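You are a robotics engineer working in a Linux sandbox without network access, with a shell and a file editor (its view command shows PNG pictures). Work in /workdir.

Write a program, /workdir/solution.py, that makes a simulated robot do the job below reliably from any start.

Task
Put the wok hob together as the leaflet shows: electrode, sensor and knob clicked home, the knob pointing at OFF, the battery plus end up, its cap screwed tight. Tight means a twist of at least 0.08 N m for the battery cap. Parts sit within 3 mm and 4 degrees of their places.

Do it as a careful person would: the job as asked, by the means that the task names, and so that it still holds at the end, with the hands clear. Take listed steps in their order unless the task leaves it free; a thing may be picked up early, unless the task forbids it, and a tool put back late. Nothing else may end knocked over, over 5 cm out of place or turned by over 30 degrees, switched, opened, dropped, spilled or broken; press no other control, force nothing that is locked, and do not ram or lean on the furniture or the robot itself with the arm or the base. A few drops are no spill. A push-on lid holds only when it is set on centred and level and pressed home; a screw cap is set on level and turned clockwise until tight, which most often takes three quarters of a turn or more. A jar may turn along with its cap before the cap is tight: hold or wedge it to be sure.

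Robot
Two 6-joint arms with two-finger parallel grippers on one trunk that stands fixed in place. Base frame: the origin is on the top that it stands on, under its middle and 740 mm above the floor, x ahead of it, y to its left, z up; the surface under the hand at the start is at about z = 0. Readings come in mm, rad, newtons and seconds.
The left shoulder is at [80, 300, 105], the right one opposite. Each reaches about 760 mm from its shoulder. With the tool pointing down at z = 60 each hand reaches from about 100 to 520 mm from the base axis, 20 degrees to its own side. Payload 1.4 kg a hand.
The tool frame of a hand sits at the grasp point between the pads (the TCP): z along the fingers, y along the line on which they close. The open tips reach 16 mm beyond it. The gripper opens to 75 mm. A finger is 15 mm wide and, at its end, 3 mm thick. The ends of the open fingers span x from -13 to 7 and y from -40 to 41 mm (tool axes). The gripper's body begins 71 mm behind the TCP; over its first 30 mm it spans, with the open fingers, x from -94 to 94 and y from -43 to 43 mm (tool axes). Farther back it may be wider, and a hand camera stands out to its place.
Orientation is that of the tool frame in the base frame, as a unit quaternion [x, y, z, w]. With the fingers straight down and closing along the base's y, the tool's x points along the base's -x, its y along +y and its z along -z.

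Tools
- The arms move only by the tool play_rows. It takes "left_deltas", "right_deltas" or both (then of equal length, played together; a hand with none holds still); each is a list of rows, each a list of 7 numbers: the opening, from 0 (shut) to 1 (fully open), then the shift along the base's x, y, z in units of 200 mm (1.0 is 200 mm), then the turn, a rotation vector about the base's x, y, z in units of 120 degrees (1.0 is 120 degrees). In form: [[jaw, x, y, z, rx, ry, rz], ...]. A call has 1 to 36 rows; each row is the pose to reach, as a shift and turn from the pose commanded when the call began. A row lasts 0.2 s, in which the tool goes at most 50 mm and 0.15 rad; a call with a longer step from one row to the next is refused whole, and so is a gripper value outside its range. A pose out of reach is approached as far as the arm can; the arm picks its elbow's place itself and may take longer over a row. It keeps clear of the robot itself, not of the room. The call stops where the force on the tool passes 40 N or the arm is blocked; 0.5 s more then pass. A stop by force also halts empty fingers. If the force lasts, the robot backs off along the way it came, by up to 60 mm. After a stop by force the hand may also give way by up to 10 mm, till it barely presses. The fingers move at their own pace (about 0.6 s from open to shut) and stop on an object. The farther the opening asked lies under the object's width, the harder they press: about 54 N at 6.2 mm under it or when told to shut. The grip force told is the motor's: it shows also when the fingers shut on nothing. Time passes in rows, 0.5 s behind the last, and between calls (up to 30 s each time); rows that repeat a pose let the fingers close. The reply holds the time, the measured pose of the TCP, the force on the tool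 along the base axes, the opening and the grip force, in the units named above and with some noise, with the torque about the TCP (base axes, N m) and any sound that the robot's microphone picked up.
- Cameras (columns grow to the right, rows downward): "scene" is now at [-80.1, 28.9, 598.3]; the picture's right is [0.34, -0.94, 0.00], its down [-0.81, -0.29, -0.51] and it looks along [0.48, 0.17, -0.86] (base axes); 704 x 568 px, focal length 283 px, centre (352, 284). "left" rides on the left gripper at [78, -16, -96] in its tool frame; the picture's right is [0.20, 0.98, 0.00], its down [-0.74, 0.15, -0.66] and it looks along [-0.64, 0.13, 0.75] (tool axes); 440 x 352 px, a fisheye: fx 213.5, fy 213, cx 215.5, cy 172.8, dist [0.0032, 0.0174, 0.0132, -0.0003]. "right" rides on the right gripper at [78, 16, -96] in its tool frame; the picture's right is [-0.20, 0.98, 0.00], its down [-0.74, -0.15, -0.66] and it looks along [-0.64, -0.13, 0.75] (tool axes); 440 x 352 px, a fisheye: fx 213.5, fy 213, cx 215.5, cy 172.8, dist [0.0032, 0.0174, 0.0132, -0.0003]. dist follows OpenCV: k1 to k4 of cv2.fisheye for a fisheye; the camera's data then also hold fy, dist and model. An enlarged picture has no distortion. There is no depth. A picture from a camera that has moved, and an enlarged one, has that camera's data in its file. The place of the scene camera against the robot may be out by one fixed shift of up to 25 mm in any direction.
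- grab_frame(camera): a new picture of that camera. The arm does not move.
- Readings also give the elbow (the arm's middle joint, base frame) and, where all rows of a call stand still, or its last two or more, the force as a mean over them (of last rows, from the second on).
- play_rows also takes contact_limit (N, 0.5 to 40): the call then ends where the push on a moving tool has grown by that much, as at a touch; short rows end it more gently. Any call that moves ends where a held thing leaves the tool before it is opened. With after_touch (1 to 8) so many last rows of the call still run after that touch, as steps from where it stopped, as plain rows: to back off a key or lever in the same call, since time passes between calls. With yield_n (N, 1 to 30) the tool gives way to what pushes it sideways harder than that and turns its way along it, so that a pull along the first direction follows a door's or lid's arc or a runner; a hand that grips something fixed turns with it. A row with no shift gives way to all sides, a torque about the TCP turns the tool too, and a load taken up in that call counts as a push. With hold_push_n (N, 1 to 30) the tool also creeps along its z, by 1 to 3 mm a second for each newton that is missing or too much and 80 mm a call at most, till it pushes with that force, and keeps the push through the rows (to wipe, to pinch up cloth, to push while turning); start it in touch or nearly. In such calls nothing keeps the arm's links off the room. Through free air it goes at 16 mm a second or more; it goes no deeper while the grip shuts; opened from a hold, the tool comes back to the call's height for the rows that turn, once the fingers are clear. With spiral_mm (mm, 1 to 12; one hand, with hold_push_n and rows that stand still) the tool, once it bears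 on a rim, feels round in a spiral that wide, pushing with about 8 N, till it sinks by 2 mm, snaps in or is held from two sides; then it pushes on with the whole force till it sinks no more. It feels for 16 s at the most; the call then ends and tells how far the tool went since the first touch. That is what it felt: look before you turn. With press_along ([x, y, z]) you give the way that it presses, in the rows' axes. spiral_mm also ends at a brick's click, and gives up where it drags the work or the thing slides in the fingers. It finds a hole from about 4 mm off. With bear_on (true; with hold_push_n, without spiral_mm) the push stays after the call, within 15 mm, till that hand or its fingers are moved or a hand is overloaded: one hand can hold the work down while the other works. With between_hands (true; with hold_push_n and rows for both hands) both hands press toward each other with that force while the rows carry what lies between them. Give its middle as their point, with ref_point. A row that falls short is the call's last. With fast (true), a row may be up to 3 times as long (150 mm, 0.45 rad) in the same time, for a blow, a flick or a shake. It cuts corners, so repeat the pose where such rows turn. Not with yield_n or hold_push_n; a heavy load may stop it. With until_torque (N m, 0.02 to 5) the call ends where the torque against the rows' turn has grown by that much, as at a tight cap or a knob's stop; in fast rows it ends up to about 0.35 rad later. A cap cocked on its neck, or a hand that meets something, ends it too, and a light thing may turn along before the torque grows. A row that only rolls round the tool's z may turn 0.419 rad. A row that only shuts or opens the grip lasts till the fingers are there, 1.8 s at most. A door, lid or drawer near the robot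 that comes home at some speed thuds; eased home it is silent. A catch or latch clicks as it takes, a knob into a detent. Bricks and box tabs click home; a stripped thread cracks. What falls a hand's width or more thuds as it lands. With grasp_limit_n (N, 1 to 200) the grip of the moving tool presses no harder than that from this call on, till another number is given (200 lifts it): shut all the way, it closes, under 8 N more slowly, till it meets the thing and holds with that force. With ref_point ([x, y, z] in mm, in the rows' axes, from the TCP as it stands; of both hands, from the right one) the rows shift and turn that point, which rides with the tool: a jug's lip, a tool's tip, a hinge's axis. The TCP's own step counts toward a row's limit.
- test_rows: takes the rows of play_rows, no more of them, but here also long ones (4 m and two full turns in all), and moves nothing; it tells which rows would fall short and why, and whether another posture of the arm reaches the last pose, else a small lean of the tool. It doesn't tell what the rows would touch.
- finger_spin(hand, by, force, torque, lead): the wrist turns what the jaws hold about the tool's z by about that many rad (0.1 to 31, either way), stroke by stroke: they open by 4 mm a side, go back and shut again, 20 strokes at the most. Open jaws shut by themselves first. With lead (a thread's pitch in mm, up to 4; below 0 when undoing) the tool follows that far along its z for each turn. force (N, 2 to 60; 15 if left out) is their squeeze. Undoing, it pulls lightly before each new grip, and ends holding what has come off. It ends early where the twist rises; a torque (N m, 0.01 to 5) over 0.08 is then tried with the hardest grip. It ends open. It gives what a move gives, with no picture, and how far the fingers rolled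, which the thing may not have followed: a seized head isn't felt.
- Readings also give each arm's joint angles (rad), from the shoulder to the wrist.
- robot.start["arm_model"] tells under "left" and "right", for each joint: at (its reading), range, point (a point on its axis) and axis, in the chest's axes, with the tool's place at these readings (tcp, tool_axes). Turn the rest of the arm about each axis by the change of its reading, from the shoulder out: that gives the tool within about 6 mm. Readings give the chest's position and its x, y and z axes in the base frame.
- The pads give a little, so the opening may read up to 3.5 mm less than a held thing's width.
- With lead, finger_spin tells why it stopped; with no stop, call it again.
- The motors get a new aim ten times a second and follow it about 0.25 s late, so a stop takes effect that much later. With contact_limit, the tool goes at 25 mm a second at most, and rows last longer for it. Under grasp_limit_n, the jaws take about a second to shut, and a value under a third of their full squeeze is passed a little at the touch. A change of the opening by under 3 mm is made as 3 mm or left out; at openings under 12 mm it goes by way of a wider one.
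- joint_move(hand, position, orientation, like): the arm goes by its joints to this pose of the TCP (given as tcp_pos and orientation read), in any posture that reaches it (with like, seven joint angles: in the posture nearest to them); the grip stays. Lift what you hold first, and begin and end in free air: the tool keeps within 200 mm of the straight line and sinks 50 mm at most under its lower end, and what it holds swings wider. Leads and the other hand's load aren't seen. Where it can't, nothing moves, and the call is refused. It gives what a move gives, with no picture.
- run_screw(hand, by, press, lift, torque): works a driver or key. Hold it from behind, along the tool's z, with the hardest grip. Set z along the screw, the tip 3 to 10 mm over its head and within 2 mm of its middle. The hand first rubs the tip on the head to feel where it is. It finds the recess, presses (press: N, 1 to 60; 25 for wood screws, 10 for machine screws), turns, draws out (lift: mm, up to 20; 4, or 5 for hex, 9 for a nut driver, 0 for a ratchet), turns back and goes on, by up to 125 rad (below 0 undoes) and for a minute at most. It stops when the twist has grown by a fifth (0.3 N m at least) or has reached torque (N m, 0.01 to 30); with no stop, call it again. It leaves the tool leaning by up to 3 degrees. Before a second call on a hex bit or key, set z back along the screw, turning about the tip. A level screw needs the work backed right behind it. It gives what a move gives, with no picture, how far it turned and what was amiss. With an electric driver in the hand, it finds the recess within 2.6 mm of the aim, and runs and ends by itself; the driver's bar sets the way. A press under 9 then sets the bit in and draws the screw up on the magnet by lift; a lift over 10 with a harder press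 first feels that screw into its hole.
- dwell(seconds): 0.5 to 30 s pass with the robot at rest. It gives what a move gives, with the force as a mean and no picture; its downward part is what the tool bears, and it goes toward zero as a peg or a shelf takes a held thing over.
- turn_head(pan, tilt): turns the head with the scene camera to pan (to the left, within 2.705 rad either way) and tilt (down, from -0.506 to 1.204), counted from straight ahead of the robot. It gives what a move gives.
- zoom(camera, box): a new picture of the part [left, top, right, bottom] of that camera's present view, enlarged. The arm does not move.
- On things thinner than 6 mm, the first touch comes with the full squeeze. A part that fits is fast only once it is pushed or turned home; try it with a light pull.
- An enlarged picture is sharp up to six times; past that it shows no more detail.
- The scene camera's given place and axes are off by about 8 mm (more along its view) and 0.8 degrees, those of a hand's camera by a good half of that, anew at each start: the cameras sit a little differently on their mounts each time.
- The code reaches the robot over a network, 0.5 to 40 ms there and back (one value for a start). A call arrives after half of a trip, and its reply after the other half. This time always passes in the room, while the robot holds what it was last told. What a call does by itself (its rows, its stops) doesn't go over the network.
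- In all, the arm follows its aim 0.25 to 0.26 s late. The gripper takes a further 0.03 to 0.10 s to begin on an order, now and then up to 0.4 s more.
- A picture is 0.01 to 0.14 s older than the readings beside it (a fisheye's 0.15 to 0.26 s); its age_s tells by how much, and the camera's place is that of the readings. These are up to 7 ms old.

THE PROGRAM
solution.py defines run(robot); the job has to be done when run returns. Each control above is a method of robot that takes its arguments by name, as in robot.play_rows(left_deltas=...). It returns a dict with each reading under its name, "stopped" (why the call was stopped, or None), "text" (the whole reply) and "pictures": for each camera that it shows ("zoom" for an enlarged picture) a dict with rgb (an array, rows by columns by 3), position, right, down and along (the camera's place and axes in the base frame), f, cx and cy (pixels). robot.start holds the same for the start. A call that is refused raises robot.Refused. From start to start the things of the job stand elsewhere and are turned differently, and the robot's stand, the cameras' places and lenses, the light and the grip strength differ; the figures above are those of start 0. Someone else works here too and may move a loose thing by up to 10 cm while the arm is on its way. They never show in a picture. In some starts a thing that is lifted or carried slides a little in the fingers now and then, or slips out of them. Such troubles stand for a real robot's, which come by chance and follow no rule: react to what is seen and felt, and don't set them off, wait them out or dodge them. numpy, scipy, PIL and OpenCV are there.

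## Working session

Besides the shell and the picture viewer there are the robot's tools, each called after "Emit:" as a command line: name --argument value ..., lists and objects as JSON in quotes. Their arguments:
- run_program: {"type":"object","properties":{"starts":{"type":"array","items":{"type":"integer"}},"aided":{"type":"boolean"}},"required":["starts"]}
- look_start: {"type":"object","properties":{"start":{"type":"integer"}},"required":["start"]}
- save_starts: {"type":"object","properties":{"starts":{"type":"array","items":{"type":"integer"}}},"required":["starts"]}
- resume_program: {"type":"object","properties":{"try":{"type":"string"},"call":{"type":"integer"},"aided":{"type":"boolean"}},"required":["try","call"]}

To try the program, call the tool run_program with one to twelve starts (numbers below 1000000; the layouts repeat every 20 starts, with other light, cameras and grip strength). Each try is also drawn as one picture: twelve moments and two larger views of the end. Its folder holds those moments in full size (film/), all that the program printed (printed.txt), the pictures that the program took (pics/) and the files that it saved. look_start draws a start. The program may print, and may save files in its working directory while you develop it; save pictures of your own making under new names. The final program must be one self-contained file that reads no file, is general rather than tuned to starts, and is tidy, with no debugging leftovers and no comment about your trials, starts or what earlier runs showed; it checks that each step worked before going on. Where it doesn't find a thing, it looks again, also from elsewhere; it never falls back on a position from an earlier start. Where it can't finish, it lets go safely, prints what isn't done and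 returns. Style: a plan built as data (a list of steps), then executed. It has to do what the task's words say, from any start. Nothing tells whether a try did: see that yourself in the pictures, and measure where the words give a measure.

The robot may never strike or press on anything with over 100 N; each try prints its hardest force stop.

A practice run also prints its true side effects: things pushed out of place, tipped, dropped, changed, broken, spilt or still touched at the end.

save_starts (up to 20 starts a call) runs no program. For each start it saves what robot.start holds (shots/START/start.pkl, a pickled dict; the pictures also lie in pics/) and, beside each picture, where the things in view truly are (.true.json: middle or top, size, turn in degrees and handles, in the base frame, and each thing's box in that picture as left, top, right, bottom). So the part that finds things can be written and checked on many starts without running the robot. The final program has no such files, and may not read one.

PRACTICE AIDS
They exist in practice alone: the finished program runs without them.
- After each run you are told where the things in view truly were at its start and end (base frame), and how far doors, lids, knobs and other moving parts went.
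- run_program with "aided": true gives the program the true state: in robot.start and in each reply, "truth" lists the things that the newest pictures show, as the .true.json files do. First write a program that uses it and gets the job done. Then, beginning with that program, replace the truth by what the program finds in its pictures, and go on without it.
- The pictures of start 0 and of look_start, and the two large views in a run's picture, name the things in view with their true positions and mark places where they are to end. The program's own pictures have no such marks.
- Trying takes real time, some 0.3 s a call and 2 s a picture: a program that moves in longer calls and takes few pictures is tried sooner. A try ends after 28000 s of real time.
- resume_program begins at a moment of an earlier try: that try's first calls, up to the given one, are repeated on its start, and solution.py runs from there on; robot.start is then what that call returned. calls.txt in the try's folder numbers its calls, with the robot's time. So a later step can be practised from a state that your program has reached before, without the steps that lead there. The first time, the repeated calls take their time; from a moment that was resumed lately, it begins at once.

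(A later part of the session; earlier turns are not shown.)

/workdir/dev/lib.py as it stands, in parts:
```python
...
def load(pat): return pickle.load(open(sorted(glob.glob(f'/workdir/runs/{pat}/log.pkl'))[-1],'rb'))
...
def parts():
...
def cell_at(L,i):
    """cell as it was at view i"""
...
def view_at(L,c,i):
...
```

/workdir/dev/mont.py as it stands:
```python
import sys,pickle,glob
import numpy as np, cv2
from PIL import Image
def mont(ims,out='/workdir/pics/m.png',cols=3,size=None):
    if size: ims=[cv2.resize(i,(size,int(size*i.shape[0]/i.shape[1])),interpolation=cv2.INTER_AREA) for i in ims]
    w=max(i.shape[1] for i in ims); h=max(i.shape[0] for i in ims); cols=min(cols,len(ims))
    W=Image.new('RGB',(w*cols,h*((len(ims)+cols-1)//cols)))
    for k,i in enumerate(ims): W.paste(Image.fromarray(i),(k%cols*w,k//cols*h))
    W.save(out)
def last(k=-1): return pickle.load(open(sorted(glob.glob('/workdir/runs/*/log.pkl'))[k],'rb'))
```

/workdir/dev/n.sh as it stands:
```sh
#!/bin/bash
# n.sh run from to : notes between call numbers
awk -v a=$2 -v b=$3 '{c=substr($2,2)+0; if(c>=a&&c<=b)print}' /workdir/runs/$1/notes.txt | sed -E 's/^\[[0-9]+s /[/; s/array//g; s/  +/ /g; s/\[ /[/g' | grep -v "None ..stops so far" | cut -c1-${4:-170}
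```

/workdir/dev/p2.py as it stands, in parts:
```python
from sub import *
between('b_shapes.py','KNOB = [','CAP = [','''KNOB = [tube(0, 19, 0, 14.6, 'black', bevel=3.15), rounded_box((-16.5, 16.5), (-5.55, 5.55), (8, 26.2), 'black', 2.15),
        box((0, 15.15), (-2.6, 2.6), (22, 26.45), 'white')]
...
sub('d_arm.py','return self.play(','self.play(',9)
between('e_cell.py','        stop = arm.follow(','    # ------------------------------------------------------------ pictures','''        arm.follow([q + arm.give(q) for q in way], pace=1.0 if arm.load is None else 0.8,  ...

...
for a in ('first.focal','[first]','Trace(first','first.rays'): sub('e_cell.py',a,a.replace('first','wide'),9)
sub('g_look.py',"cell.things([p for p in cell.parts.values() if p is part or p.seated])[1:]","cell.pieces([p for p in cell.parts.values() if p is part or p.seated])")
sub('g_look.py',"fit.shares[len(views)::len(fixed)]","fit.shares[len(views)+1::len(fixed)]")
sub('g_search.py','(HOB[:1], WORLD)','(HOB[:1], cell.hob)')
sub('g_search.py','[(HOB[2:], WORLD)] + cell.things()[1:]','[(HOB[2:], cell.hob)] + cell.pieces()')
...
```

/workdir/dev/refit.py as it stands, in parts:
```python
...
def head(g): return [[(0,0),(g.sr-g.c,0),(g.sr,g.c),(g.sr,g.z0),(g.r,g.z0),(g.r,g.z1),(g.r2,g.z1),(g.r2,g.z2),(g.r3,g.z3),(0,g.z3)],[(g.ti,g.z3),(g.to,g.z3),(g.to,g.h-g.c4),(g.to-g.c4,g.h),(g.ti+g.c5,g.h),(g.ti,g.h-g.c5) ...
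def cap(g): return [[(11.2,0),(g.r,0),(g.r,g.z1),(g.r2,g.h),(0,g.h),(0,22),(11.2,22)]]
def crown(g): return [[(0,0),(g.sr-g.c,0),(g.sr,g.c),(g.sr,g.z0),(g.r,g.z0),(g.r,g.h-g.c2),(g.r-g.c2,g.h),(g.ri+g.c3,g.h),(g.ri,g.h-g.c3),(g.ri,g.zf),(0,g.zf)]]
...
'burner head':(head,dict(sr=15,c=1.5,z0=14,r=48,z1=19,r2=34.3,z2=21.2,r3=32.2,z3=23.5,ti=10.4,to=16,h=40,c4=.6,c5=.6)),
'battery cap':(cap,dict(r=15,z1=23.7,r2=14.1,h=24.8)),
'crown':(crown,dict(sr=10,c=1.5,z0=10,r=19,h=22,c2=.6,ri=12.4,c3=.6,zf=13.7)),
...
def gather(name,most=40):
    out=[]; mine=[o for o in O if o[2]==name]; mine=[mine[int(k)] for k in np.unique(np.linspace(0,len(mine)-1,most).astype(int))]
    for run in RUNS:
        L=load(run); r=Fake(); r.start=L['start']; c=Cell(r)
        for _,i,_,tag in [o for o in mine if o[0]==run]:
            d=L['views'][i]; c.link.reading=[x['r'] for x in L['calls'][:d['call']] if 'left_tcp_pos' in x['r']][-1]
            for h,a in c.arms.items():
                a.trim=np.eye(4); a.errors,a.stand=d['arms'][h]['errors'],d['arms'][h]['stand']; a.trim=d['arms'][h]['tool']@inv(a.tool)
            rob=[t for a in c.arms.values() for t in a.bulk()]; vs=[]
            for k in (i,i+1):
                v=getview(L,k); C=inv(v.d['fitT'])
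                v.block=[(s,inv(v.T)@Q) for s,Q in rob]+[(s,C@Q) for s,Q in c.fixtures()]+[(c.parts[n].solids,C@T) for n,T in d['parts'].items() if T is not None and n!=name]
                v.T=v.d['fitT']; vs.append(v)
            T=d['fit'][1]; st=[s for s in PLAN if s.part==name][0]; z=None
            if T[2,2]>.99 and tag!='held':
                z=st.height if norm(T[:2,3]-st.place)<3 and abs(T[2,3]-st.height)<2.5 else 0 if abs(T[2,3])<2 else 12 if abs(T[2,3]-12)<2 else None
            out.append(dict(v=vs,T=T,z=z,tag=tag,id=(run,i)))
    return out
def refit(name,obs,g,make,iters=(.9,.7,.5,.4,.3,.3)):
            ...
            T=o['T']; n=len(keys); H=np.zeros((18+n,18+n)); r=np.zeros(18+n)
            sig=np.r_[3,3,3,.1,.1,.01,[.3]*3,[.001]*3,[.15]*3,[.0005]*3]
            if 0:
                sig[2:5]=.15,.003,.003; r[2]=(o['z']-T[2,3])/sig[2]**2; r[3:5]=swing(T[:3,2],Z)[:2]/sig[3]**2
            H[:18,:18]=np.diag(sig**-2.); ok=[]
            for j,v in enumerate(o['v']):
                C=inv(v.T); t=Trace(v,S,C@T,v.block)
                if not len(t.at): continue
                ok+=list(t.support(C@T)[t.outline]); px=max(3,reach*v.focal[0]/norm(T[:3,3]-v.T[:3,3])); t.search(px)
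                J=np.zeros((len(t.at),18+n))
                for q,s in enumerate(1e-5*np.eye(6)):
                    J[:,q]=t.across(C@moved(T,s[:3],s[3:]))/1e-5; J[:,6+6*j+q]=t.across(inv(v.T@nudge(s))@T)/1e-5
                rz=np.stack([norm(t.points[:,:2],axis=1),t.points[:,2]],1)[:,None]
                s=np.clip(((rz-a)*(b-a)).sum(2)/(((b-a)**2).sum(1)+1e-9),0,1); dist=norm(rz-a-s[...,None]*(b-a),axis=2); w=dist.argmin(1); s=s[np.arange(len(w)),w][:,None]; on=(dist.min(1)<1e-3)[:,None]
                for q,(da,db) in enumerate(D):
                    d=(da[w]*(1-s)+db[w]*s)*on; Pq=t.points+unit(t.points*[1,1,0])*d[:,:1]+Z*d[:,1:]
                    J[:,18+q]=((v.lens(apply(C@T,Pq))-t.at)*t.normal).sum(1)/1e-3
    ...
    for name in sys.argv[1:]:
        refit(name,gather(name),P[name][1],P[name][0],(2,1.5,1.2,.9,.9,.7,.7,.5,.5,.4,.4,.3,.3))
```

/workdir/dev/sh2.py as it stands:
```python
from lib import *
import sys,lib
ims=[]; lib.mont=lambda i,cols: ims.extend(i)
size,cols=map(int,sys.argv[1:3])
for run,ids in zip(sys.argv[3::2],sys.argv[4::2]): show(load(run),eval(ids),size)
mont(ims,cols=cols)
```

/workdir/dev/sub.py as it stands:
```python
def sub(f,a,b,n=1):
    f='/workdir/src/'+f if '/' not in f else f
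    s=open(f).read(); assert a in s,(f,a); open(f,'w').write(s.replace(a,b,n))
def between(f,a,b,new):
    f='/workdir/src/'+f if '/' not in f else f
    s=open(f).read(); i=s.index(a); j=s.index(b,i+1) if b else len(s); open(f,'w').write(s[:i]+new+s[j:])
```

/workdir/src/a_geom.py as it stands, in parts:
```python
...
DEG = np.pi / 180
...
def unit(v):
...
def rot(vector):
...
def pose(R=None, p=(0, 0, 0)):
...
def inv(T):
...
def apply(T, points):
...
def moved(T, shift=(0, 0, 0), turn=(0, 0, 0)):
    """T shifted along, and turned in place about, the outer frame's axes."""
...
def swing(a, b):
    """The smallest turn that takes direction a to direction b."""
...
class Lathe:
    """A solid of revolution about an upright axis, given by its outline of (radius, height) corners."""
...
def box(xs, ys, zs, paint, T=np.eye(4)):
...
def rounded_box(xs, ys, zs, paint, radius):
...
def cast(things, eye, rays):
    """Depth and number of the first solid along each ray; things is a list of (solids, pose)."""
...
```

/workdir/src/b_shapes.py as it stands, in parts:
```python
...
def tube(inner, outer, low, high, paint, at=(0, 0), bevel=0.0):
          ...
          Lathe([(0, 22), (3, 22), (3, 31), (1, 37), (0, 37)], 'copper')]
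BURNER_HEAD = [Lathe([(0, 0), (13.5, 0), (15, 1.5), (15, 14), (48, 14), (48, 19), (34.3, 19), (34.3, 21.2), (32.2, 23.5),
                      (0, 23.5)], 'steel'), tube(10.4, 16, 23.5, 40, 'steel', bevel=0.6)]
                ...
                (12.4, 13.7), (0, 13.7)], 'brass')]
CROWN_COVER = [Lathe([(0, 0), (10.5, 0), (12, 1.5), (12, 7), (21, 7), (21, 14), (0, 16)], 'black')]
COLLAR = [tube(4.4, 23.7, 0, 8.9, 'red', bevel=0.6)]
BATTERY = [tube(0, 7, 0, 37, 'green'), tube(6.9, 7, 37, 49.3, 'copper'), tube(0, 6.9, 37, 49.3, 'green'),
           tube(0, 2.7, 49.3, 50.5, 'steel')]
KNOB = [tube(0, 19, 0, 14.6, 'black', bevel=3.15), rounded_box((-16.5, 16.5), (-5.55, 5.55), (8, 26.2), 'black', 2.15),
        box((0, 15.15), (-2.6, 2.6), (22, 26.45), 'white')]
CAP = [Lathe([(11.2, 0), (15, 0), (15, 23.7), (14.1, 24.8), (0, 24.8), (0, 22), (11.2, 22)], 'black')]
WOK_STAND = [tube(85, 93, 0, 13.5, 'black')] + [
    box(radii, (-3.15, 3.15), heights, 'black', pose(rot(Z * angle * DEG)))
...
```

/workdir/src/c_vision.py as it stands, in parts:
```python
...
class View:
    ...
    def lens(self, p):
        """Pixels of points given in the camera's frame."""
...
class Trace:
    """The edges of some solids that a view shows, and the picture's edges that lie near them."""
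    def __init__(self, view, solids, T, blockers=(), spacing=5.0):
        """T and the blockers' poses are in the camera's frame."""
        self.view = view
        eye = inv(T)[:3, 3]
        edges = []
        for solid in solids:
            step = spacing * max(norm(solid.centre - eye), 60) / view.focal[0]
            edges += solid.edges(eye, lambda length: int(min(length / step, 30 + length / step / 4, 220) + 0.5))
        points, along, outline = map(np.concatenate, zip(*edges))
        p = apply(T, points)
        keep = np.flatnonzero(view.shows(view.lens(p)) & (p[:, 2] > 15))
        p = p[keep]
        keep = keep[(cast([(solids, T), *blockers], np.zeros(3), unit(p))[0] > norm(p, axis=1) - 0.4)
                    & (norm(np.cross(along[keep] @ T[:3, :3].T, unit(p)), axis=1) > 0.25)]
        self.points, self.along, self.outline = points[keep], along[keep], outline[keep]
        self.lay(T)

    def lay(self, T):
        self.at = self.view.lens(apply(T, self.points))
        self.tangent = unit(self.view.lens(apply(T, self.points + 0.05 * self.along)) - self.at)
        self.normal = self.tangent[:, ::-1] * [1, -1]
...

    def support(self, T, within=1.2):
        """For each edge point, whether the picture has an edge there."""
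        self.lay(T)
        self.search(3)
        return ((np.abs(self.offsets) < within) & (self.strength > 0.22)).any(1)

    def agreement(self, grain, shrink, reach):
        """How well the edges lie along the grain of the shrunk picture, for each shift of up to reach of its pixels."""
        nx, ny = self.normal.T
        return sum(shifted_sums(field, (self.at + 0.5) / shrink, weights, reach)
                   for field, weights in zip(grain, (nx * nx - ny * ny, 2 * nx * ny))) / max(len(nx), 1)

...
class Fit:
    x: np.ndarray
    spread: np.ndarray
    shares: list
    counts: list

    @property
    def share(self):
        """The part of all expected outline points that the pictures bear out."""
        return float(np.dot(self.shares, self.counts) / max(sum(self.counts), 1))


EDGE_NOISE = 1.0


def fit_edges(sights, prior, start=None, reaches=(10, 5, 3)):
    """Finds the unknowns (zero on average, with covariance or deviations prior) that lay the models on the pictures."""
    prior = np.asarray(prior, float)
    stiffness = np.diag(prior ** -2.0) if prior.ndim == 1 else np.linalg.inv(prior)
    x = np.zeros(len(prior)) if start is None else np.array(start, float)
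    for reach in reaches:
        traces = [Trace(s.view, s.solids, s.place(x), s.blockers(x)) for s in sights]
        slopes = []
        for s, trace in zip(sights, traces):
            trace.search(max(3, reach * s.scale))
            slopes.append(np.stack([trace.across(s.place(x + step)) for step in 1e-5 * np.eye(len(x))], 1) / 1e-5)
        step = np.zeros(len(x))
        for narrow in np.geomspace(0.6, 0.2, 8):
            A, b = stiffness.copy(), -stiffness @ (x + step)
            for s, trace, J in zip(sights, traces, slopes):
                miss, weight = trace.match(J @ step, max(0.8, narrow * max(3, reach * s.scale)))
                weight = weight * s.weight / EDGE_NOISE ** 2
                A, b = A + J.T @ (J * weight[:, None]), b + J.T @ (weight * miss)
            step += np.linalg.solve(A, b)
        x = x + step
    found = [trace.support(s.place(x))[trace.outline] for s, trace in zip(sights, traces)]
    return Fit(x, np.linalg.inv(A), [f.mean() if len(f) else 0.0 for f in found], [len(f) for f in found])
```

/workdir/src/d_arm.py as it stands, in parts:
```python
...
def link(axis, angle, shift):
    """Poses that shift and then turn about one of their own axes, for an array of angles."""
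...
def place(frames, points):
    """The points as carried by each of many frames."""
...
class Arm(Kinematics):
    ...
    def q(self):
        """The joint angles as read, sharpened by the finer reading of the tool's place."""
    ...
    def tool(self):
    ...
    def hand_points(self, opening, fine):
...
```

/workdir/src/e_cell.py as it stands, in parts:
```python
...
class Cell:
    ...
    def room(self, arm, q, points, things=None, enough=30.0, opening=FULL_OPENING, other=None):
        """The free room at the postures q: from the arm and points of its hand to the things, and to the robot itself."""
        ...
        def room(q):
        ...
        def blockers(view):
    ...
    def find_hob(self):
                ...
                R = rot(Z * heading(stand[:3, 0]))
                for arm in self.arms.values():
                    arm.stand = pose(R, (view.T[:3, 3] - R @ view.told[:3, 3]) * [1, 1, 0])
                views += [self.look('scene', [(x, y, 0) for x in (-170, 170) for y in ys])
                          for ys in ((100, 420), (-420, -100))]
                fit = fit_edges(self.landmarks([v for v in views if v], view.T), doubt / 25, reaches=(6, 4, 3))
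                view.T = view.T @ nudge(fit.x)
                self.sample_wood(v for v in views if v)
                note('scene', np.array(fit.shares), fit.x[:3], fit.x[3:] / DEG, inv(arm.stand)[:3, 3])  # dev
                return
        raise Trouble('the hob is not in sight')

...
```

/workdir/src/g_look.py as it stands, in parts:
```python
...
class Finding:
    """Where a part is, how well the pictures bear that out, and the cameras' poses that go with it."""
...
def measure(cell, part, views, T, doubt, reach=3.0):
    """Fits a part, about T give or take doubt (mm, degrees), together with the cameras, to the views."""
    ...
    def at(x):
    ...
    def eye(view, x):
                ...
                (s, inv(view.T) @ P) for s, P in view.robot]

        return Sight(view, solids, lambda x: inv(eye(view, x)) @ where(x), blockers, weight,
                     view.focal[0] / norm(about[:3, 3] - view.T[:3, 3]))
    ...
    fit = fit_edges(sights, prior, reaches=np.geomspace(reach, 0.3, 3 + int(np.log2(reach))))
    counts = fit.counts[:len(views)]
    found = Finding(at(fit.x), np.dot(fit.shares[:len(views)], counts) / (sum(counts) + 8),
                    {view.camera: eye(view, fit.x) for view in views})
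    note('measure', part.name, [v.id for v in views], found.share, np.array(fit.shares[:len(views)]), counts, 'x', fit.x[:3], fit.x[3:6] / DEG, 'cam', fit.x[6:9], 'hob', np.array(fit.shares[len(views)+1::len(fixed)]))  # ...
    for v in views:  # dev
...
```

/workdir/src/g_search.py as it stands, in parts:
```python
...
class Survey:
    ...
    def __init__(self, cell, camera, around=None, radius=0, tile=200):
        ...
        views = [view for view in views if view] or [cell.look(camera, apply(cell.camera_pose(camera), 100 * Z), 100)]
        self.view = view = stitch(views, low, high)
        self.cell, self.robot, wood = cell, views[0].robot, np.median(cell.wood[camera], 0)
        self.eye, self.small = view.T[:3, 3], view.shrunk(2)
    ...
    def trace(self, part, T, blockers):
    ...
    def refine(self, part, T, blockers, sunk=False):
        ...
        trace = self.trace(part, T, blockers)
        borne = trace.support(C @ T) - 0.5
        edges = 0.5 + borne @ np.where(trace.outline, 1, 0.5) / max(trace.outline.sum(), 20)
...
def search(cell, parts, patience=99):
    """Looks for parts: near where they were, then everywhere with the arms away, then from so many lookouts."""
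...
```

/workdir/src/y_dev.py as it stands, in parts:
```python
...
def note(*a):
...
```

View /workdir/pics/m.png

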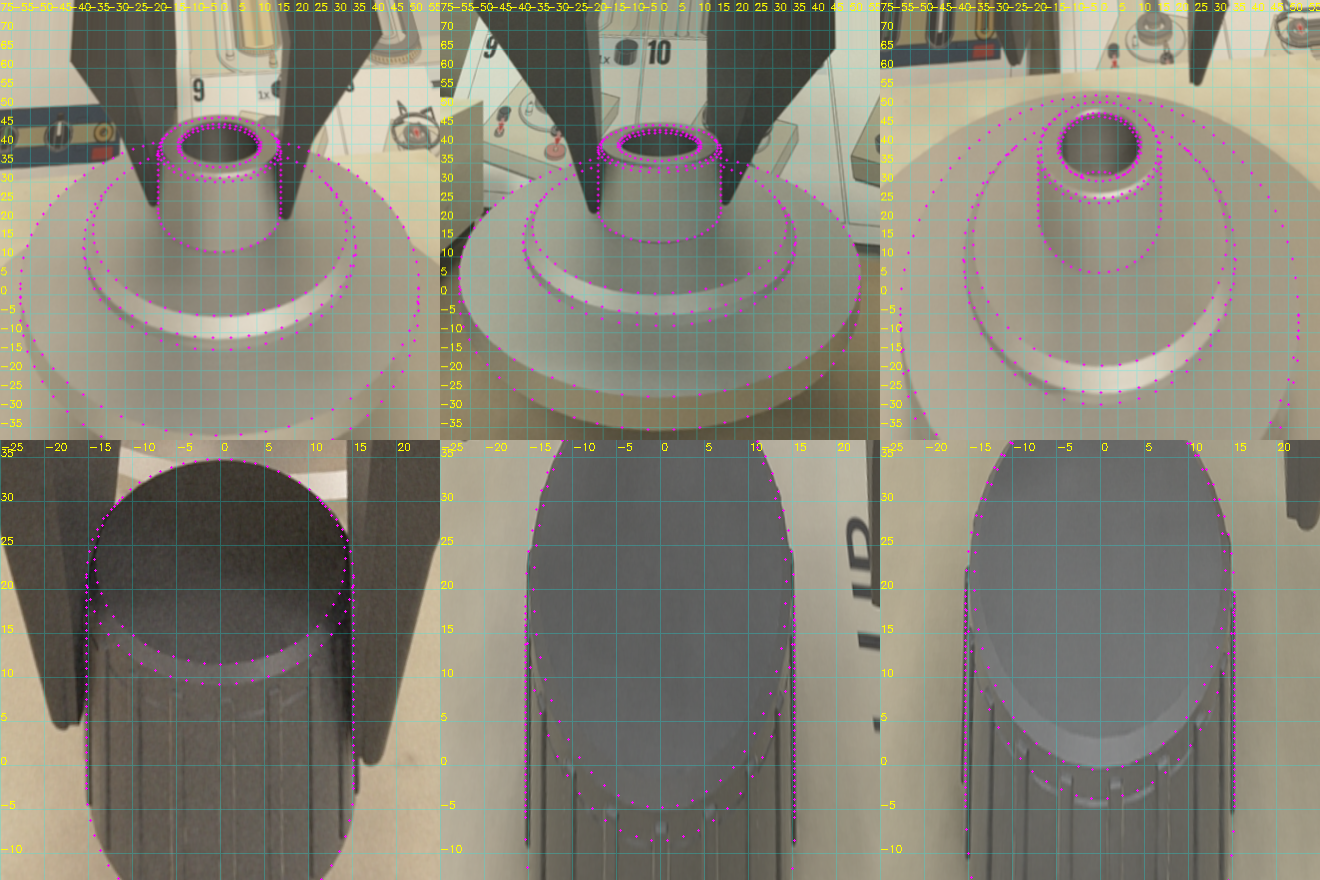

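```bash
cd /workdir/dev; python - <<'E'
from sub import *
sub('./refit.py',"def cap(g): return [[(11.2,0),(g.r,0),(g.r,g.z1),(g.r2,g.h),(0,g.h),(0,22),(11.2,22)]]","def cap(g): return [[(11.2,0),(g.r-.6,0),(g.r,.6),(g.r,g.z1),(g.r2,g.h),(0,g.h),(0,22),(11.2,22)],[(14,g.za),(g.rr,g.za),(g.rr,g.zb),(14,g.zb)]]")
sub('./refit.py',"dict(r=15,z1=23.7,r2=14.1,h=24.8)","dict(r=14.9,z1=23.8,r2=13.8,h=25,za=2,zb=22,rr=15.2)")
sub('./refit.py',"            out.append(dict(v=vs","            if z is not None: T=moved(T@pose(p=Z*parts()[name].height/2),turn=swing(T[:3,2],Z))@pose(p=-Z*parts()[name].height/2)\n            out.append(dict(v=vs")
sub('./refit.py',"(2,1.5,1.2,.9,.9,.7,.7,.5,.5,.4,.4,.3,.3)","(1.2,.9,.9,.7,.7,.5,.5,.4,.4,.3,.3)")
E
python refit.py 'battery cap'; grep -l "short by" ../runs/017*/notes.txt; cat > q7.py <<'E'
from lib import *
for run in ('017_start12','017_start7','017_start10','017_start15'):
    L=load(run)
    for n,c in enumerate(L['calls']):
        if 'short by' in c['r']['text']:
            i=max(k for k,v in enumerate(L['views']) if v['call']<=n); C=cell_at(L,i); C.link.reading=c['r']; a=C.arms['left']; a.trim=np.eye(4)
            print(run,n,re.findall('would meet.*mm',c['r']['text']),C.room(a,a.q[None],a.hand_points(a.opening,False),opening=a.opening),c['r']['left_tcp_pos'],a.q,a.tool[:3,2],C.arms['right'].q)
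E
python q7.py; grep -n "SLID" ../runs/017*/notes.txt | cut -c1-150;  grep -n "TROUBLE" ../runs/017*/notes.txt | cut -c9-150
```

```text
  0.83/0.54  0.83/0.52
 battery cap 40 r=15.01, z1=24.00, r2=14.05, h=25.12, za=0.79, zb=21.80, rr=15.12
    pre 0 dz [-0.3 -1.3 -0.3] tilt [0.9 0.5 0.2]
    pre 12 dz [-0.2] tilt [0.2]
    pre 72.4 dz [0.9] tilt [0.4]
    put 12 dz [0.1] tilt [0.7]
    put 72.4 dz [0.7 1.  1.5 0.2] tilt [1.3 0.5 3.4 0.9]
../runs/017_start12/notes.txt
../runs/017_start15/notes.txt
017_start12 547 ["would meet the robot's body; short by 10.0 mm"] (array([5.54]), array([31.5])) [199.5, 450.9, 38.2] [-1.17 -0.47  2.59  0.66  0.95 -0.86] [ 0.64  0.02 -0.77] [-0.25 -0.61  1.76  0.59  1.58 -0.  ]
017_start12 548 ["would meet the robot's body; short by 5.0 mm"] (array([5.5]), array([31.32])) [199.5, 450.9, 38.2] [-1.17 -0.47  2.59  0.66  0.95 -0.85] [ 0.64  0.02 -0.77] [-0.25 -0.61  1.76  0.59  1.58 -0.  ]
017_start12 549 ["would meet the robot's body; short by 6.0 mm"] (array([5.49]), array([31.31])) [199.5, 450.9, 38.1] [-1.17 -0.47  2.59  0.66  0.95 -0.85] [ 0.64  0.02 -0.77] [-0.25 -0.61  1.76  0.59  1.58 -0.  ]
017_start15 608 ['would meet the other arm; short by 4.0 mm'] (array([8.46]), array([8.78])) [175.3, -252.9, 36.4] [1.39 0.81 1.13 0.59 1.68 0.14] [ 0.23 -0.58 -0.78] [-0.26 -0.6   1.74  0.61  1.57 -0.  ]
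017_start15 609 ['would meet the other arm; short by 6.0 mm'] (array([8.39]), array([8.78])) [175.3, -252.9, 36.3] [1.39 0.81 1.13 0.59 1.68 0.14] [ 0.23 -0.58 -0.79] [-0.26 -0.6   1.74  0.61  1.57 -0.  ]
017_start15 610 ['would meet the other arm; short by 6.0 mm'] (array([8.39]), array([8.78])) [175.3, -252.9, 36.3] [1.39 0.81 1.13 0.59 1.68 0.14] [ 0.23 -0.58 -0.79] [-0.26 -0.6   1.74  0.61  1.57 -0.  ]
017_start15 611 ['would meet the other arm; short by 6.0 mm'] (array([8.36]), array([8.85])) [175.4, -252.9, 36.3] [1.39 0.81 1.13 0.59 1.68 0.14] [ 0.23 -0.58 -0.78] [-0.26 -0.6   1.74  0.61  1.57 -0.  ]
../runs/017_start0/notes.txt:152:[356s c223 v90] SLID [-2.63 -1.88 -0.2 ] [-0.19  0.17 21.79]
../runs/017_start11/notes.txt:56:[196s c110 v73] SLID [-2.9  -0.04  0.52] [2.9  5.38 9.41]
../runs/017_start15/notes.txt:260:[543s c336 v146] SLID [ 2.26 -1.32 -2.73] [-0.6  -0.25  0.11]
../runs/017_start15/notes.txt:428:[760s c501 v191] SLID [ 2.37 -2.58 -1.18] [-0.15 -0.45 -0.08]
../runs/017_start15/notes.txt:433:[770s c507 v193] SLID [-2.77  2.44  1.43] [0.24 0.41 0.14]
../runs/017_start15/notes.txt:516:[922s c645 v231] SLID [ 5.04  0.91 -2.42] [-0.35  2.11 -0.11]
../runs/017_start15/notes.txt:573:[1011s c702 v248] SLID [0.86 0.3  5.1 ] [ 0.11 -1.48 -0.05]
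../runs/017_start2/notes.txt:340:[744s c502 v169] SLID [ 2.54 -5.92 -2.4 ] [1.7  0.78 0.2 ]
../runs/017_start4/notes.txt:82:[181s c117 v64] SLID [-7.1  -0.03 -0.41] [-0.37  7.55 -0.22]
../runs/017_start4/notes.txt:87:[192s c121 v66] SLID [6.58 0.99 0.61] [ 0.92 -7.75  0.01]
../runs/017_start7/notes.txt:346:[692s c491 v222] SLID [  6.59  -0.99 -12.53] [ 1.43  1.43 -0.23]
017_start0/notes.txt:129:[305s c190 v81] TROUBLE the fingers do not get down around the sensor
017_start0/notes.txt:374:[748s c538 v176] TROUBLE the left arm was stopped: stopped in row 10 (left hand): the held thing left the tool; the c
017_start0/notes.txt:407:[1001s c769 v343] TROUBLE the crown is not to be found
017_start0/notes.txt:410:[1171s c921 v461] TROUBLE the crown is not to be found
017_start0/notes.txt:413:[1413s c1085 v585] TROUBLE the crown is not to be found
017_start0/notes.txt:416:[1648s c1237 v703] TROUBLE the crown is not to be found
017_start0/notes.txt:419:[1875s c1389 v821] TROUBLE the crown is not to be found
017_start0/notes.txt:422:[2099s c1541 v939] TROUBLE the crown is not to be found
017_start0/notes.txt:425:[2336s c1705 v1063] TROUBLE the crown is not to be found
017_start0/notes.txt:428:[2542s c1857 v1181] TROUBLE the crown is not to be found
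017_start0/notes.txt:431:[2733s c2009 v1299] TROUBLE the crown is not to be found
017_start0/notes.txt:434:[2898s c2161 v1417] TROUBLE the crown is not to be found
017_start0/notes.txt:437:[3050s c2313 v1535] TROUBLE the crown is not to be found
017_start10/notes.txt:329:[661s c482 v162] TROUBLE the crown cover is not where it was
017_start10/notes.txt:339:[704s c506 v185] TROUBLE no hold brings the electrode to its seat
017_start10/notes.txt:347:[749s c531 v209] TROUBLE the electrode is not where it was
017_start10/notes.txt:355:[793s c557 v233] TROUBLE the electrode is not where it was
017_start10/notes.txt:363:[839s c580 v255] TROUBLE no hold brings the electrode to its seat
017_start10/notes.txt:375:[911s c605 v279] TROUBLE the electrode is not where it was
017_start10/notes.txt:383:[952s c628 v301] TROUBLE no hold brings the electrode to its seat
017_start10/notes.txt:390:[999s c650 v323] TROUBLE no hold brings the electrode to its seat
017_start10/notes.txt:398:[1046s c672 v345] TROUBLE no hold brings the electrode to its seat
017_start10/notes.txt:407:[1095s c697 v369] TROUBLE the electrode is not where it was
017_start10/notes.txt:416:[1138s c723 v393] TROUBLE the electrode is not where it was
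017_start10/notes.txt:424:[1176s c746 v415] TROUBLE no hold brings the electrode to its seat
017_start11/notes.txt:154:[423s c260 v107] TROUBLE the right arm was stopped: stopped in row 5 (right hand): the arm was blocked (hand on some
017_start11/notes.txt:358:[781s c509 v257] TROUBLE the burner head is not to be found
017_start11/notes.txt:397:[998s c671 v383] TROUBLE the burner head is not to be found
017_start11/notes.txt:436:[1196s c833 v509] TROUBLE the burner head is not to be found
017_start11/notes.txt:475:[1455s c995 v635] TROUBLE the burner head is not to be found
017_start11/notes.txt:514:[1730s c1157 v761] TROUBLE the burner head is not to be found
017_start11/notes.txt:555:[2003s c1323 v889] TROUBLE the burner head is not to be found
017_start11/notes.txt:594:[2267s c1485 v1015] TROUBLE the burner head is not to be found
017_start11/notes.txt:633:[2522s c1647 v1141] TROUBLE the burner head is not to be found
017_start11/notes.txt:674:[2754s c1813 v1269] TROUBLE the burner head is not to be found
017_start11/notes.txt:713:[2959s c1975 v1395] TROUBLE the burner head is not to be found
017_start11/notes.txt:752:[3160s c2137 v1521] TROUBLE the burner head is not to be found
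017_start12/notes.txt:398:[777s c556 v191] TROUBLE the fingers do not get down around the knob
017_start13/notes.txt:247:[515s c363 v124] TROUBLE the ring cover is not where it was
017_start15/notes.txt:64:[204s c111 v64] TROUBLE the electrode is not where it was
017_start15/notes.txt:277:[573s c358 v148] TROUBLE the burner head has slid too far in the fingers
017_start15/notes.txt:497:[893s c618 v223] TROUBLE the fingers do not get down around the crown cover
017_start15/notes.txt:535:[964s c664 v235] TROUBLE the crown cover is not seen in the hand
017_start2/notes.txt:639:[1417s c891 v251] TROUBLE the battery cap does not go into its seat
017_start7/notes.txt:274:[508s c362 v133] TROUBLE the left arm has no clear way
017_start7/notes.txt:293:[543s c391 v142] TROUBLE the fingers do not get down around the crown cover
017_start7/notes.txt:302:[588s c415 v165] TROUBLE no hold brings the electrode to its seat
017_start7/notes.txt:318:[638s c449 v194] TROUBLE the crown cover is not where it was
017_start7/notes.txt:360:[714s c510 v224] TROUBLE the crown cover has slid too far in the fingers
017_start7/notes.txt:599:[1181s c807 v331] TROUBLE the battery cap is not where it was
017_start7/notes.txt:702:[1442s c942 v360] TROUBLE the battery cap does not go into its seat
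```

```bash
cd /workdir; cp -r src src_bak3; cd dev; python - <<'E'
from sub import *
# --- models
between('b_shapes.py',"BURNER_HEAD = ","CROWN = ","""BURNER_HEAD = [Lathe([(0, 0), (13.5, 0), (15, 1.5), (15, 13.3), (48, 13.3), (48, 18.3), (34.2, 18.3), (34.2, 20.3),
                      (32, 22.5), (0, 22.5)], 'steel'), tube(10.4, 16, 22.5, 39.8, 'steel')]
FLAME_RING = [ring(35, 48.1, 14.1, 'brass')]
RING_COVER = [Lathe([(30, 0), (33.5, 0), (34.4, 0.9), (34.4, 6.8), (50, 6.8), (50, 13.9), (49.6, 14.4), (30.5, 14.4),
                     (30, 13.9)], 'black')]
""")
sub('b_shapes.py',"(21, 14), (0, 16)]","(21, 14), (17, 16), (0, 16)]")
sub('b_shapes.py',"COLLAR = [tube(4.4, 23.7, 0, 8.9, 'red', bevel=0.6)]","COLLAR = [ring(4.5, 24, 8.9, 'red')]")
sub('b_shapes.py',"\n\nHOB = [",'''

def ring(inner, outer, high, paint, bevel=0.6):
    top = tube(inner, outer, 0, high, paint, bevel=bevel).outline[2:]
    return Lathe([(inner, 0), (outer - bevel, 0), (outer, bevel), *top], paint)


HOB = [''')
sub('b_shapes.py',"KNOB = [tube(0, 19, 0, 14.6, 'black', bevel=3.15), rounded_box((-16.5, 16.5), (-5.55, 5.55), (8, 26.2), 'black', 2.15),\n        box((0, 15.15), (-2.6, 2.6), (22, 26.45), 'white')]",
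"KNOB = [Lathe([(0, 0), (18.4, 0), (19, 0.6), (19, 11.7), (16, 15.1), (0, 15.1)], 'black'),\n        rounded_box((-16.5, 16.5), (-5.55, 5.55), (8, 26.7), 'black', 2.15), box((0, 15.15), (-2.6, 2.6), (22, 26.95), 'white')]")
between('b_shapes.py',"CAP = ","WOK_STAND","""CAP = [Lathe([(11.2, 0), (14.4, 0), (15.1, 0.7), (15.1, 21.8), (11.2, 21.8)], 'black'), tube(0, 15, 21.8, 25.1, 'black', bevel=1)]
""")
# --- contrast-aware tally
sub('c_vision.py',"        self.view = view\n        eye = inv(T)","        self.view, self.things = view, [(solids, T), *blockers]\n        eye = inv(T)")
sub('c_vision.py',"cast([(solids, T), *blockers], np.zeros(3), unit(p))","cast(self.things, np.zeros(3), unit(p))")
sub('c_vision.py',"""        self.lay(T)

    def lay(self, T):
        self.at = self.view.lens(apply(T, self.points))
        self.tangent = unit(self.view.lens(""","""        self.at = view.lens(apply(T, self.points))
        self.tangent = unit(view.lens(""")
between('c_vision.py',"    def support(","    def agreement",'''    def support(self):
        """For each edge point, whether the picture has an edge there."""
        self.search(3)
        return ((np.abs(self.offsets) < 1.2) & (self.strength > 0.22)).any(1)

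    def tally(self):
        """How many outline points the picture bears out, and of how many; those between like paints are less missed."""
        borne = self.support()
        missed = self.outline & ~borne
        paints = np.array([solid.paint for solids, _ in self.things for solid in solids] + [None])
        rays = (self.view.rays((self.at + side * self.normal)[missed]) @ self.view.T[:3, :3] for side in (-2, 2))
        alike = np.equal(*(paints[cast(self.things, np.zeros(3), side)[1]] for side in rays))
        return (self.outline & borne).sum(), self.outline.sum() - 0.6 * alike.sum()

''')
between('c_vision.py',"    shares: list\n","\n\nEDGE_NOISE",'''    borne: np.ndarray       # for each sight, how many of the expected outline points the picture bears out
    counts: np.ndarray

    @property
    def share(self):
        return self.borne.sum() / max(self.counts.sum(), 1)
''')
between('c_vision.py',"    found = [trace.support",None,"""    tallies = [Trace(s.view, s.solids, s.place(x), s.blockers(x)).tally() for s in sights]
    return Fit(x, np.linalg.inv(A), *np.transpose(tallies))


""")
sub('e_cell.py',"np.array(fit.shares)","fit.borne / (fit.counts + .1)")
sub('g_look.py',"    counts = fit.counts[:len(views)]\n    found = Finding(at(fit.x), np.dot(fit.shares[:len(views)], counts) / (sum(counts) + 8),","    found = Finding(at(fit.x), fit.borne[:len(views)].sum() / (fit.counts[:len(views)].sum() + 8),")
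between('g_look.py',"    note('measure'","\n","    note('measure', part.name, [v.id for v in views], found.share, fit.borne[:len(views)], fit.counts[:len(views)], 'x', fit.x[:3], fit.x[3:6] / DEG, 'cam', fit.x[6:9])  # dev")
sub('g_search.py',"trace.support(C @ T)","trace.support()")
sub('./lib.py',"t.support(C@T)","t.support()")
sub('./refit.py',"t.support(C@T)","t.support()")
E
cat > re1.py <<'E'
# re-measure logged observations with the present code
from lib import *
import sys,lib
lib.note=lambda *a:None
names=sys.argv[1].split(',')
for run in sys.argv[2:]:
    L=load(run); V=L['views']; out={}
    for i,d in enumerate(V[:-1]):
        if 'fit' in d and d['cam']!='scene' and 'fit' in V[i+1] and (d['fit'][0] in names or names==['all']) and (d['tag']!='held' or i%6<2):
            old=d['share']; n,T=d['fit']; c=cell_at(L,i); p=c.parts[n]; vs=[view_at(L,c,k) for k in (i,i+1)]
            if d['tag']!='held' and T[2,2]>.99: T=moved(T@pose(p=p.middle),turn=swing(T[:3,2],Z))@pose(p=-p.middle)
            dbt={'pre':(1.5,1.5,.5,1,1,3),'held':(2,2,2,4,4,4),'put':(1.5,1.5,1.5,1.2,1.2,3)}[d['tag']]
            f=measure(c,p,vs,T,dbt); s=f"{i}{d['tag'][:2]} {old:.2f}>{f.share:.2f}"
            if d['tag']!='held':
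                s+=f" z{f.T[2,3]:.1f} t{np.arccos(min(1,f.T[2,2]))/DEG:.1f}"
            if d['tag']=='pre':
                F=T@pose(rot(X*np.pi),2*p.middle)
                s+=' F'+'/'.join(f'{measure(c,p,vs,moved(F,Z*dz),(2,2,2,1,1,3)).share:.2f}' for dz in (0,7))
            out.setdefault(n,[]).append(s)
    for n,s in out.items(): print(run[4:],n,'; '.join(s),flush=True)
E
(python re1.py 'crown cover,burner head,battery cap,knob,collar,crown' 017_start0 017_start11 017_start15 > o1 & python re1.py all 017_start2 > o2; wait; cat o1 o2)
```

```text
start0 burner head 112pr 0.67>0.87 z11.8 t0.2 F0.48/0.15; 114he 0.61>0.78; 120he 0.59>0.81; 122pu 0.53>0.80 z79.6 t0.3
start0 crown 157pr 0.79>0.83 z12.2 t0.0 F0.25/0.53; 163he 0.88>0.90; 165pu 0.84>0.88 z110.1 t0.2
start0 crown cover 170pr 0.82>0.82 z11.8 t0.2 F0.40/0.71; 174pu 0.09>0.07 z185.2 t0.1; 183pr 0.90>0.90 z12.2 t0.1 F0.74/0.76; 187he 0.89>0.90; 191pu 0.48>0.64 z126.0 t1.7
start11 burner head 117pr 0.69>0.85 z12.0 t0.2 F0.43/0.20; 121he 0.59>0.81; 127pu 0.49>0.78 z79.6 t0.1
start15 burner head 140pr 0.64>0.83 z11.7 t0.2 F0.51/0.20; 144he 0.65>0.88; 146pu 0.63>0.83 z11.8 t0.2; 151pr 0.65>0.83 z11.6 t0.2 F0.51/0.18; 157he 0.58>0.83; 163pu 0.52>0.82 z79.7 t0.1
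start15 crown 206pr 0.86>0.87 z0.1 t0.2 F0.22/0.53; 210he 0.84>0.83; 214pu 0.89>0.90 z110.0 t0.1
start15 crown cover 219pr 0.84>0.89 z-1.0 t0.4 F0.22/0.66; 221pu 0.89>0.89 z-0.9 t0.5; 227pr 0.86>0.87 z-0.4 t0.3 F0.20/0.67; 229he 0.58>0.93; 233pu 0.08>0.09 z70.0 t0.2; 242pr 0.87>0.89 z-1.2 t0.5 F0.64/0.43; 246he 0.64>0.65; 252pu 0.68>0.74 z127.0 t0.1
start15 collar 257pr 0.83>0.86 z12.8 t0.1 F0.78/0.73; 259he 0.70>0.83; 265pu 0.91>0.81 z72.0 t0.1
start15 knob 287pr 0.85>0.81 z0.0 t0.4 F0.08/0.16; 289he 0.87>0.89; 295he 0.82>0.90; 299pu 0.85>0.91 z82.3 t0.1
start15 battery cap 304pr 0.79>0.65 z12.5 t2.6 F0.63/0.70; 306he 0.73>0.81; 312he 0.76>0.82; 318pu 0.83>0.75 z73.6 t0.5
start2 electrode 49pr 0.86>0.86 z18.9 t89.7 F0.43/0.14; 55pu 0.83>0.83 z18.6 t90.3; 60pr 0.82>0.82 z18.1 t88.7 F0.47/0.47; 66he 0.87>0.88; 68pu 0.78>0.83 z79.1 t0.1
start2 sensor 73pr 0.80>0.81 z18.7 t90.1 F0.19/0.23; 75pr 0.86>0.86 z18.3 t90.1 F0.24/0.27; 79he 0.82>0.82; 81pu 0.82>0.82 z18.8 t90.0; 86pr 0.89>0.90 z18.8 t90.0 F0.21/0.20; 90he 0.88>0.90; 96he 0.82>0.87; 98pu 0.86>0.87 z79.3 t0.1
start2 burner head 103pr 0.64>0.87 z11.9 t0.2 F0.49/0.18; 109he 0.60>0.85; 111pu 0.65>0.85 z79.6 t0.3
start2 flame ring 116pr 0.88>0.87 z12.0 t0.1 F0.82/0.25; 120he 0.78>0.88; 124pu 0.91>0.89 z97.9 t0.2
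start2 ring cover 129pr 0.81>0.81 z12.1 t0.2 F0.47/0.47; 133he 0.77>0.76; 139he 0.91>0.93; 141pu 0.90>0.88 z105.4 t0.1
start2 crown 146pr 0.84>0.86 z12.3 t0.0 F0.28/0.56; 150he 0.85>0.85; 156he 0.85>0.85; 158pu 0.87>0.89 z110.3 t0.1
start2 crown cover 163pr 0.73>0.86 z0.1 t0.2 F0.18/0.68; 165pr 0.68>0.80 z0.1 t0.2 F0.13/0.30; 169he 0.59>0.89; 175he 0.55>0.91; 177pu 0.68>0.84 z124.8 t0.1
start2 collar 182pr 0.80>0.83 z12.4 t0.1 F0.83/0.17; 186he 0.74>0.87; 190pu 0.86>0.80 z72.1 t0.2
start2 battery 195pr 0.86>0.86 z12.2 t1.3 F0.78/0.43; 199he 0.83>0.83; 205he 0.90>0.90; 207pu 0.82>0.82 z41.9 t1.2
start2 knob 212pr 0.91>0.91 z12.1 t0.8 F0.38/0.19; 216he 0.85>0.90; 222he 0.86>0.91; 224pu 0.87>0.93 z82.5 t0.8
start2 battery cap 229pr 0.77>0.78 z0.5 t0.5 F0.69/0.41; 235he 0.82>0.78; 241he 0.83>0.79; 247he 0.83>0.77; 249pu 0.28>0.23 z6.5 t1.6; 258pr 0.75>0.77 z10.6 t32.3 F0.68/0.18; 264pu 0.85>0.83 z12.3 t0.6; 269pr 0.75>0.79 z12.7 t0.4 F0.70/0.41; 271he 0.72>0.77; 277he 0.79>0.81; 283pu 0.83>0.79 z74.0 t0.7
start2 wok stand 288pr 0.88>0.91 z12.0 t0.3 F0.41/0.43; 294he 0.81>0.86; 298pu 0.83>0.88 z71.8 t0.1
```

```bash
cd /workdir/dev; python sh2.py 440 3 017_start15 '242,243,304' 017_start0 '191,192,183'; ./n.sh 017_start15 664 700 200 | grep -v settle | head -20
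```

```text
[c664 v235] measure crown cover [233, 234] 0.07 [0.05 0.11] [77, 56] x [-0.01 0.54 -1.02] [0.2 0.03 -0.02] cam [0.47 -0.07 0.12] hob [0. 0.]
[c664 v235] measure crown cover [233, 234] 0.08 [0.09 0.07] [77, 56] x [0.31 -0.01 -0.46] [0.28 -0.16 0.01] cam [0.46 -0.14 0.06] hob [0. 0.]
[c664 v235] measure crown cover [233, 234] 0.04 [0. 0.11] [77, 56] x [-0.43 0.62 -0.55] [-0.04 0.08 -0.01] cam [0.51 -0.3 0.02] hob [0. 0.]
[c664 v235] PUT crown cover False (([-207., -154., 8.]), 49.0, 180, [0.0, 16.0])
[c664 v235] TROUBLE the crown cover is not seen in the hand
[c664 v235] STATE
[c665 v236] HOB 0.93 [0.04 -0.01 0. 0. 0. -0. ]
[c671 v242] found crown cover 0 1.10 [-209.54 -151.95 8.32] 1.27 true (([-207., -154., 8.]), 49.0, 180, [0.0, 16.0])
[c671 v242] crown cover cost 1.74 [('L', 30, 42, 1.1, '')]
[c674 v244] measure crown cover [242, 243] 0.87 [0.92 0.94] [84, 49] x [0.42 -0.59 -0.8 ] [-0.94 -0.44 0.09] cam [0.07 2.83 -2.34] hob [0. 0.94]
[c674 v244] true (([-207., -154., 8.]), 49.0, 180, [0.0, 16.0]) [-209.12 -152.54 7.52]
[c691 v244] grip 40.60 53.20 [-1.0, 0.9, 4.4]
[c694 v246] measure crown cover [244, 245] 0.63 [0.64 1. ] [91, 11] x [1.01 -2.78 -3.82] [-0.23 0.13 0. ] cam [0.16 -1.71 1.02] hob [0. 0.72]
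[c694 v246] measure crown cover [244, 245] 0.28 [0.29 0.38] [73, 16] x [1.37 -2.94 -4.71] [-5.2 -3.28 0.29] cam [0.08 -1.76 0.28] hob [0. 0.72]
[c694 v246] measure crown cover [244, 245] 0.64 [0.66 1. ] [93, 11] x [1.2 -3.33 -4.41] [-9.48 -3.47 0.15] cam [0.14 -1.61 0.96] hob [0. 0.67]
[c694 v246] measure crown cover [244, 245] 0.29 [0.31 0.38] [75, 16] x [1.07 -2.07 -4.34] [5.98 0.82 0.48] cam [0.13 -1.82 0.38] hob [0. 0.72]
[c694 v246] measure crown cover [244, 245] 0.11 [0.14 0. ] [120, 23] x [-6.49 9.28 0.77] [4.01 3.33 0.61] cam [0.35 -2.31 3.06] hob [0. 0.72]
[c694 v246] measure crown cover [244, 245] 0.63 [0.64 1. ] [91, 11] x [1.65 -2.23 -4.17] [-0.23 0.14 0. ] cam [0.13 -1.69 1.02] hob [0. 0.72]
[c694 v246] measure crown cover [244, 245] 0.52 [0.51 1. ] [87, 11] x [0.02 -0.18 -4.33] [4.83 1.26 0.02] cam [0.12 -1.65 2.57] hob [0. 0.67]
[c694 v246] measure crown cover [244, 245] 0.63 [0.64 1. ] [91, 11] x [1.23 -3.75 -3.6 ] [-9.51 -3.48 0.14] cam [0.16 -1.66 0.96] hob [0. 0.61]
```

View /workdir/pics/m.png

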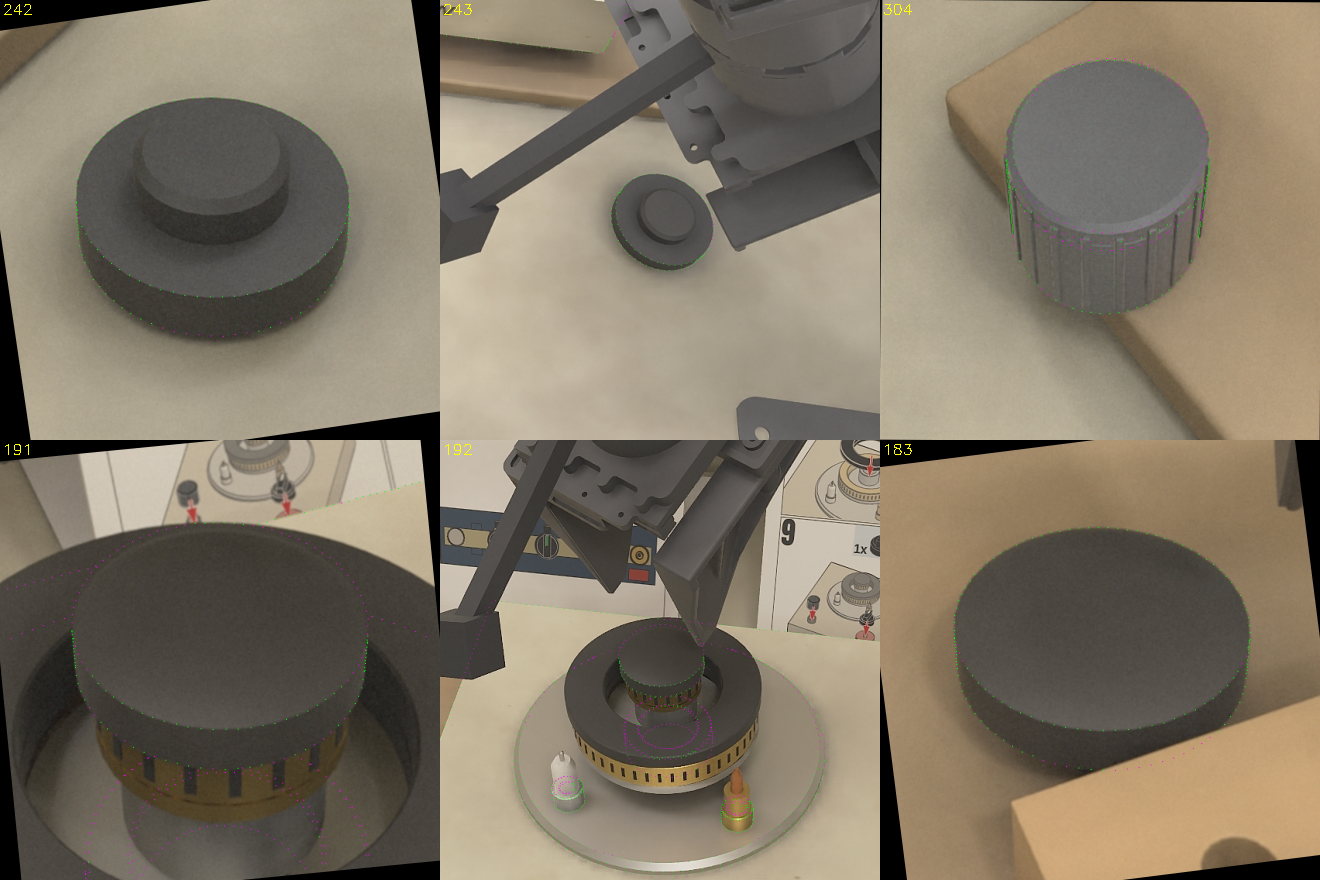

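```bash
cd /workdir/dev; python sh2.py 330 4 017_start2 '182,190,116,224'; cat q5.py | head -30; cat q6.py | head -30
```

```text
from lib import *
import re
for run in ('016_start13','016_start6','016_start7'):
  L=load(run); last=None
  for s in L['notes']:
    m=re.match(r'\[\d+s c(\d+) v(\d+)\]\s+F (\d+)',s)
    if not m or int(m[3])<9: continue
    n,v,F=map(int,m.groups())
    if v!=last: c=cell_at(L,v-1); last=v; print(run,v); P0=None
    k=L['calls'][n-1]; c.link.reading=k['r']; a=c.arms[list(k['kw'])[0].split('_')[0]]
    a.force=0*Z; T0=a.tool@pose(p=PAD); a.force=-F*Z; T=a.tool@pose(p=PAD)
    if P0 is None: P0=T0,T
    print('  ',F,gap(P0[0],T0)[:3],gap(P0[1],T)*[1,1,1,57,57,57])
from lib import *
D={}
for k in (0,2,4,7,10,11,12,13,15):
    L=load(f'017_start{k}'); r=Fake(); r.start=L['start']; c=Cell(r); out={'left':[],'right':[]}
    for n,k_ in enumerate(L['calls']):
        if k_['name']!='play_rows': continue
        h=list(k_['kw'])[0].split('_')[0]; a=c.arms[h]; rows=np.array(k_['kw'][h+'_deltas']); c.link.reading=k_['r']
        before=a.ideal_joints(a.aim)
        a.aim=moved(a.aim,rows[-1,1:4]*200,rows[-1,4:]*120*DEG)
        if k_['r']['stopped']: a.aim=a.told_pose(k_['r'])
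        q=a.q; out[h].append((n,len(rows),q,a.ideal_joints(a.aim)-q,a.weight_torque(q),gap(a.told_pose(k_['r']),a.aim)[:3],'out of reach' in k_['r']['text'],a.opening,k_['r'][h+'_grasp_force']))
    for h,o in out.items():
        D[k,h]=o
        first_oor=min([x[0] for x in o if x[6]]+[9999])
        s=[x for x in o if x[1]>=8 and x[8]<5 and x[0]<first_oor]
        B=np.array([x[3] for x in s])/DEG; T=np.array([x[4] for x in s]); G=np.array([x[5] for x in s])
        fit=[np.polyfit(T[:,j],B[:,j],1) if j else (0,B[:,0].mean()) for j in range(6)]
        res=np.array([B[:,j]-np.polyval(fit[j],T[:,j]) for j in range(6)])
        print(k,h[0],len(s),first_oor,'mean',B.mean(0).round(1),'slope',np.array(fit)[1:4,0],'res',res.std(1).round(1),'mm',G.mean(0).round(),np.abs(G).max(0).round())
pickle.dump(D,open('bias.pkl','wb'))
for x in D[15,'left']:
    if 600<x[0]<700 and (x[1]>5 or x[6]): print(x[0]+1,x[1],x[5],x[6])
```

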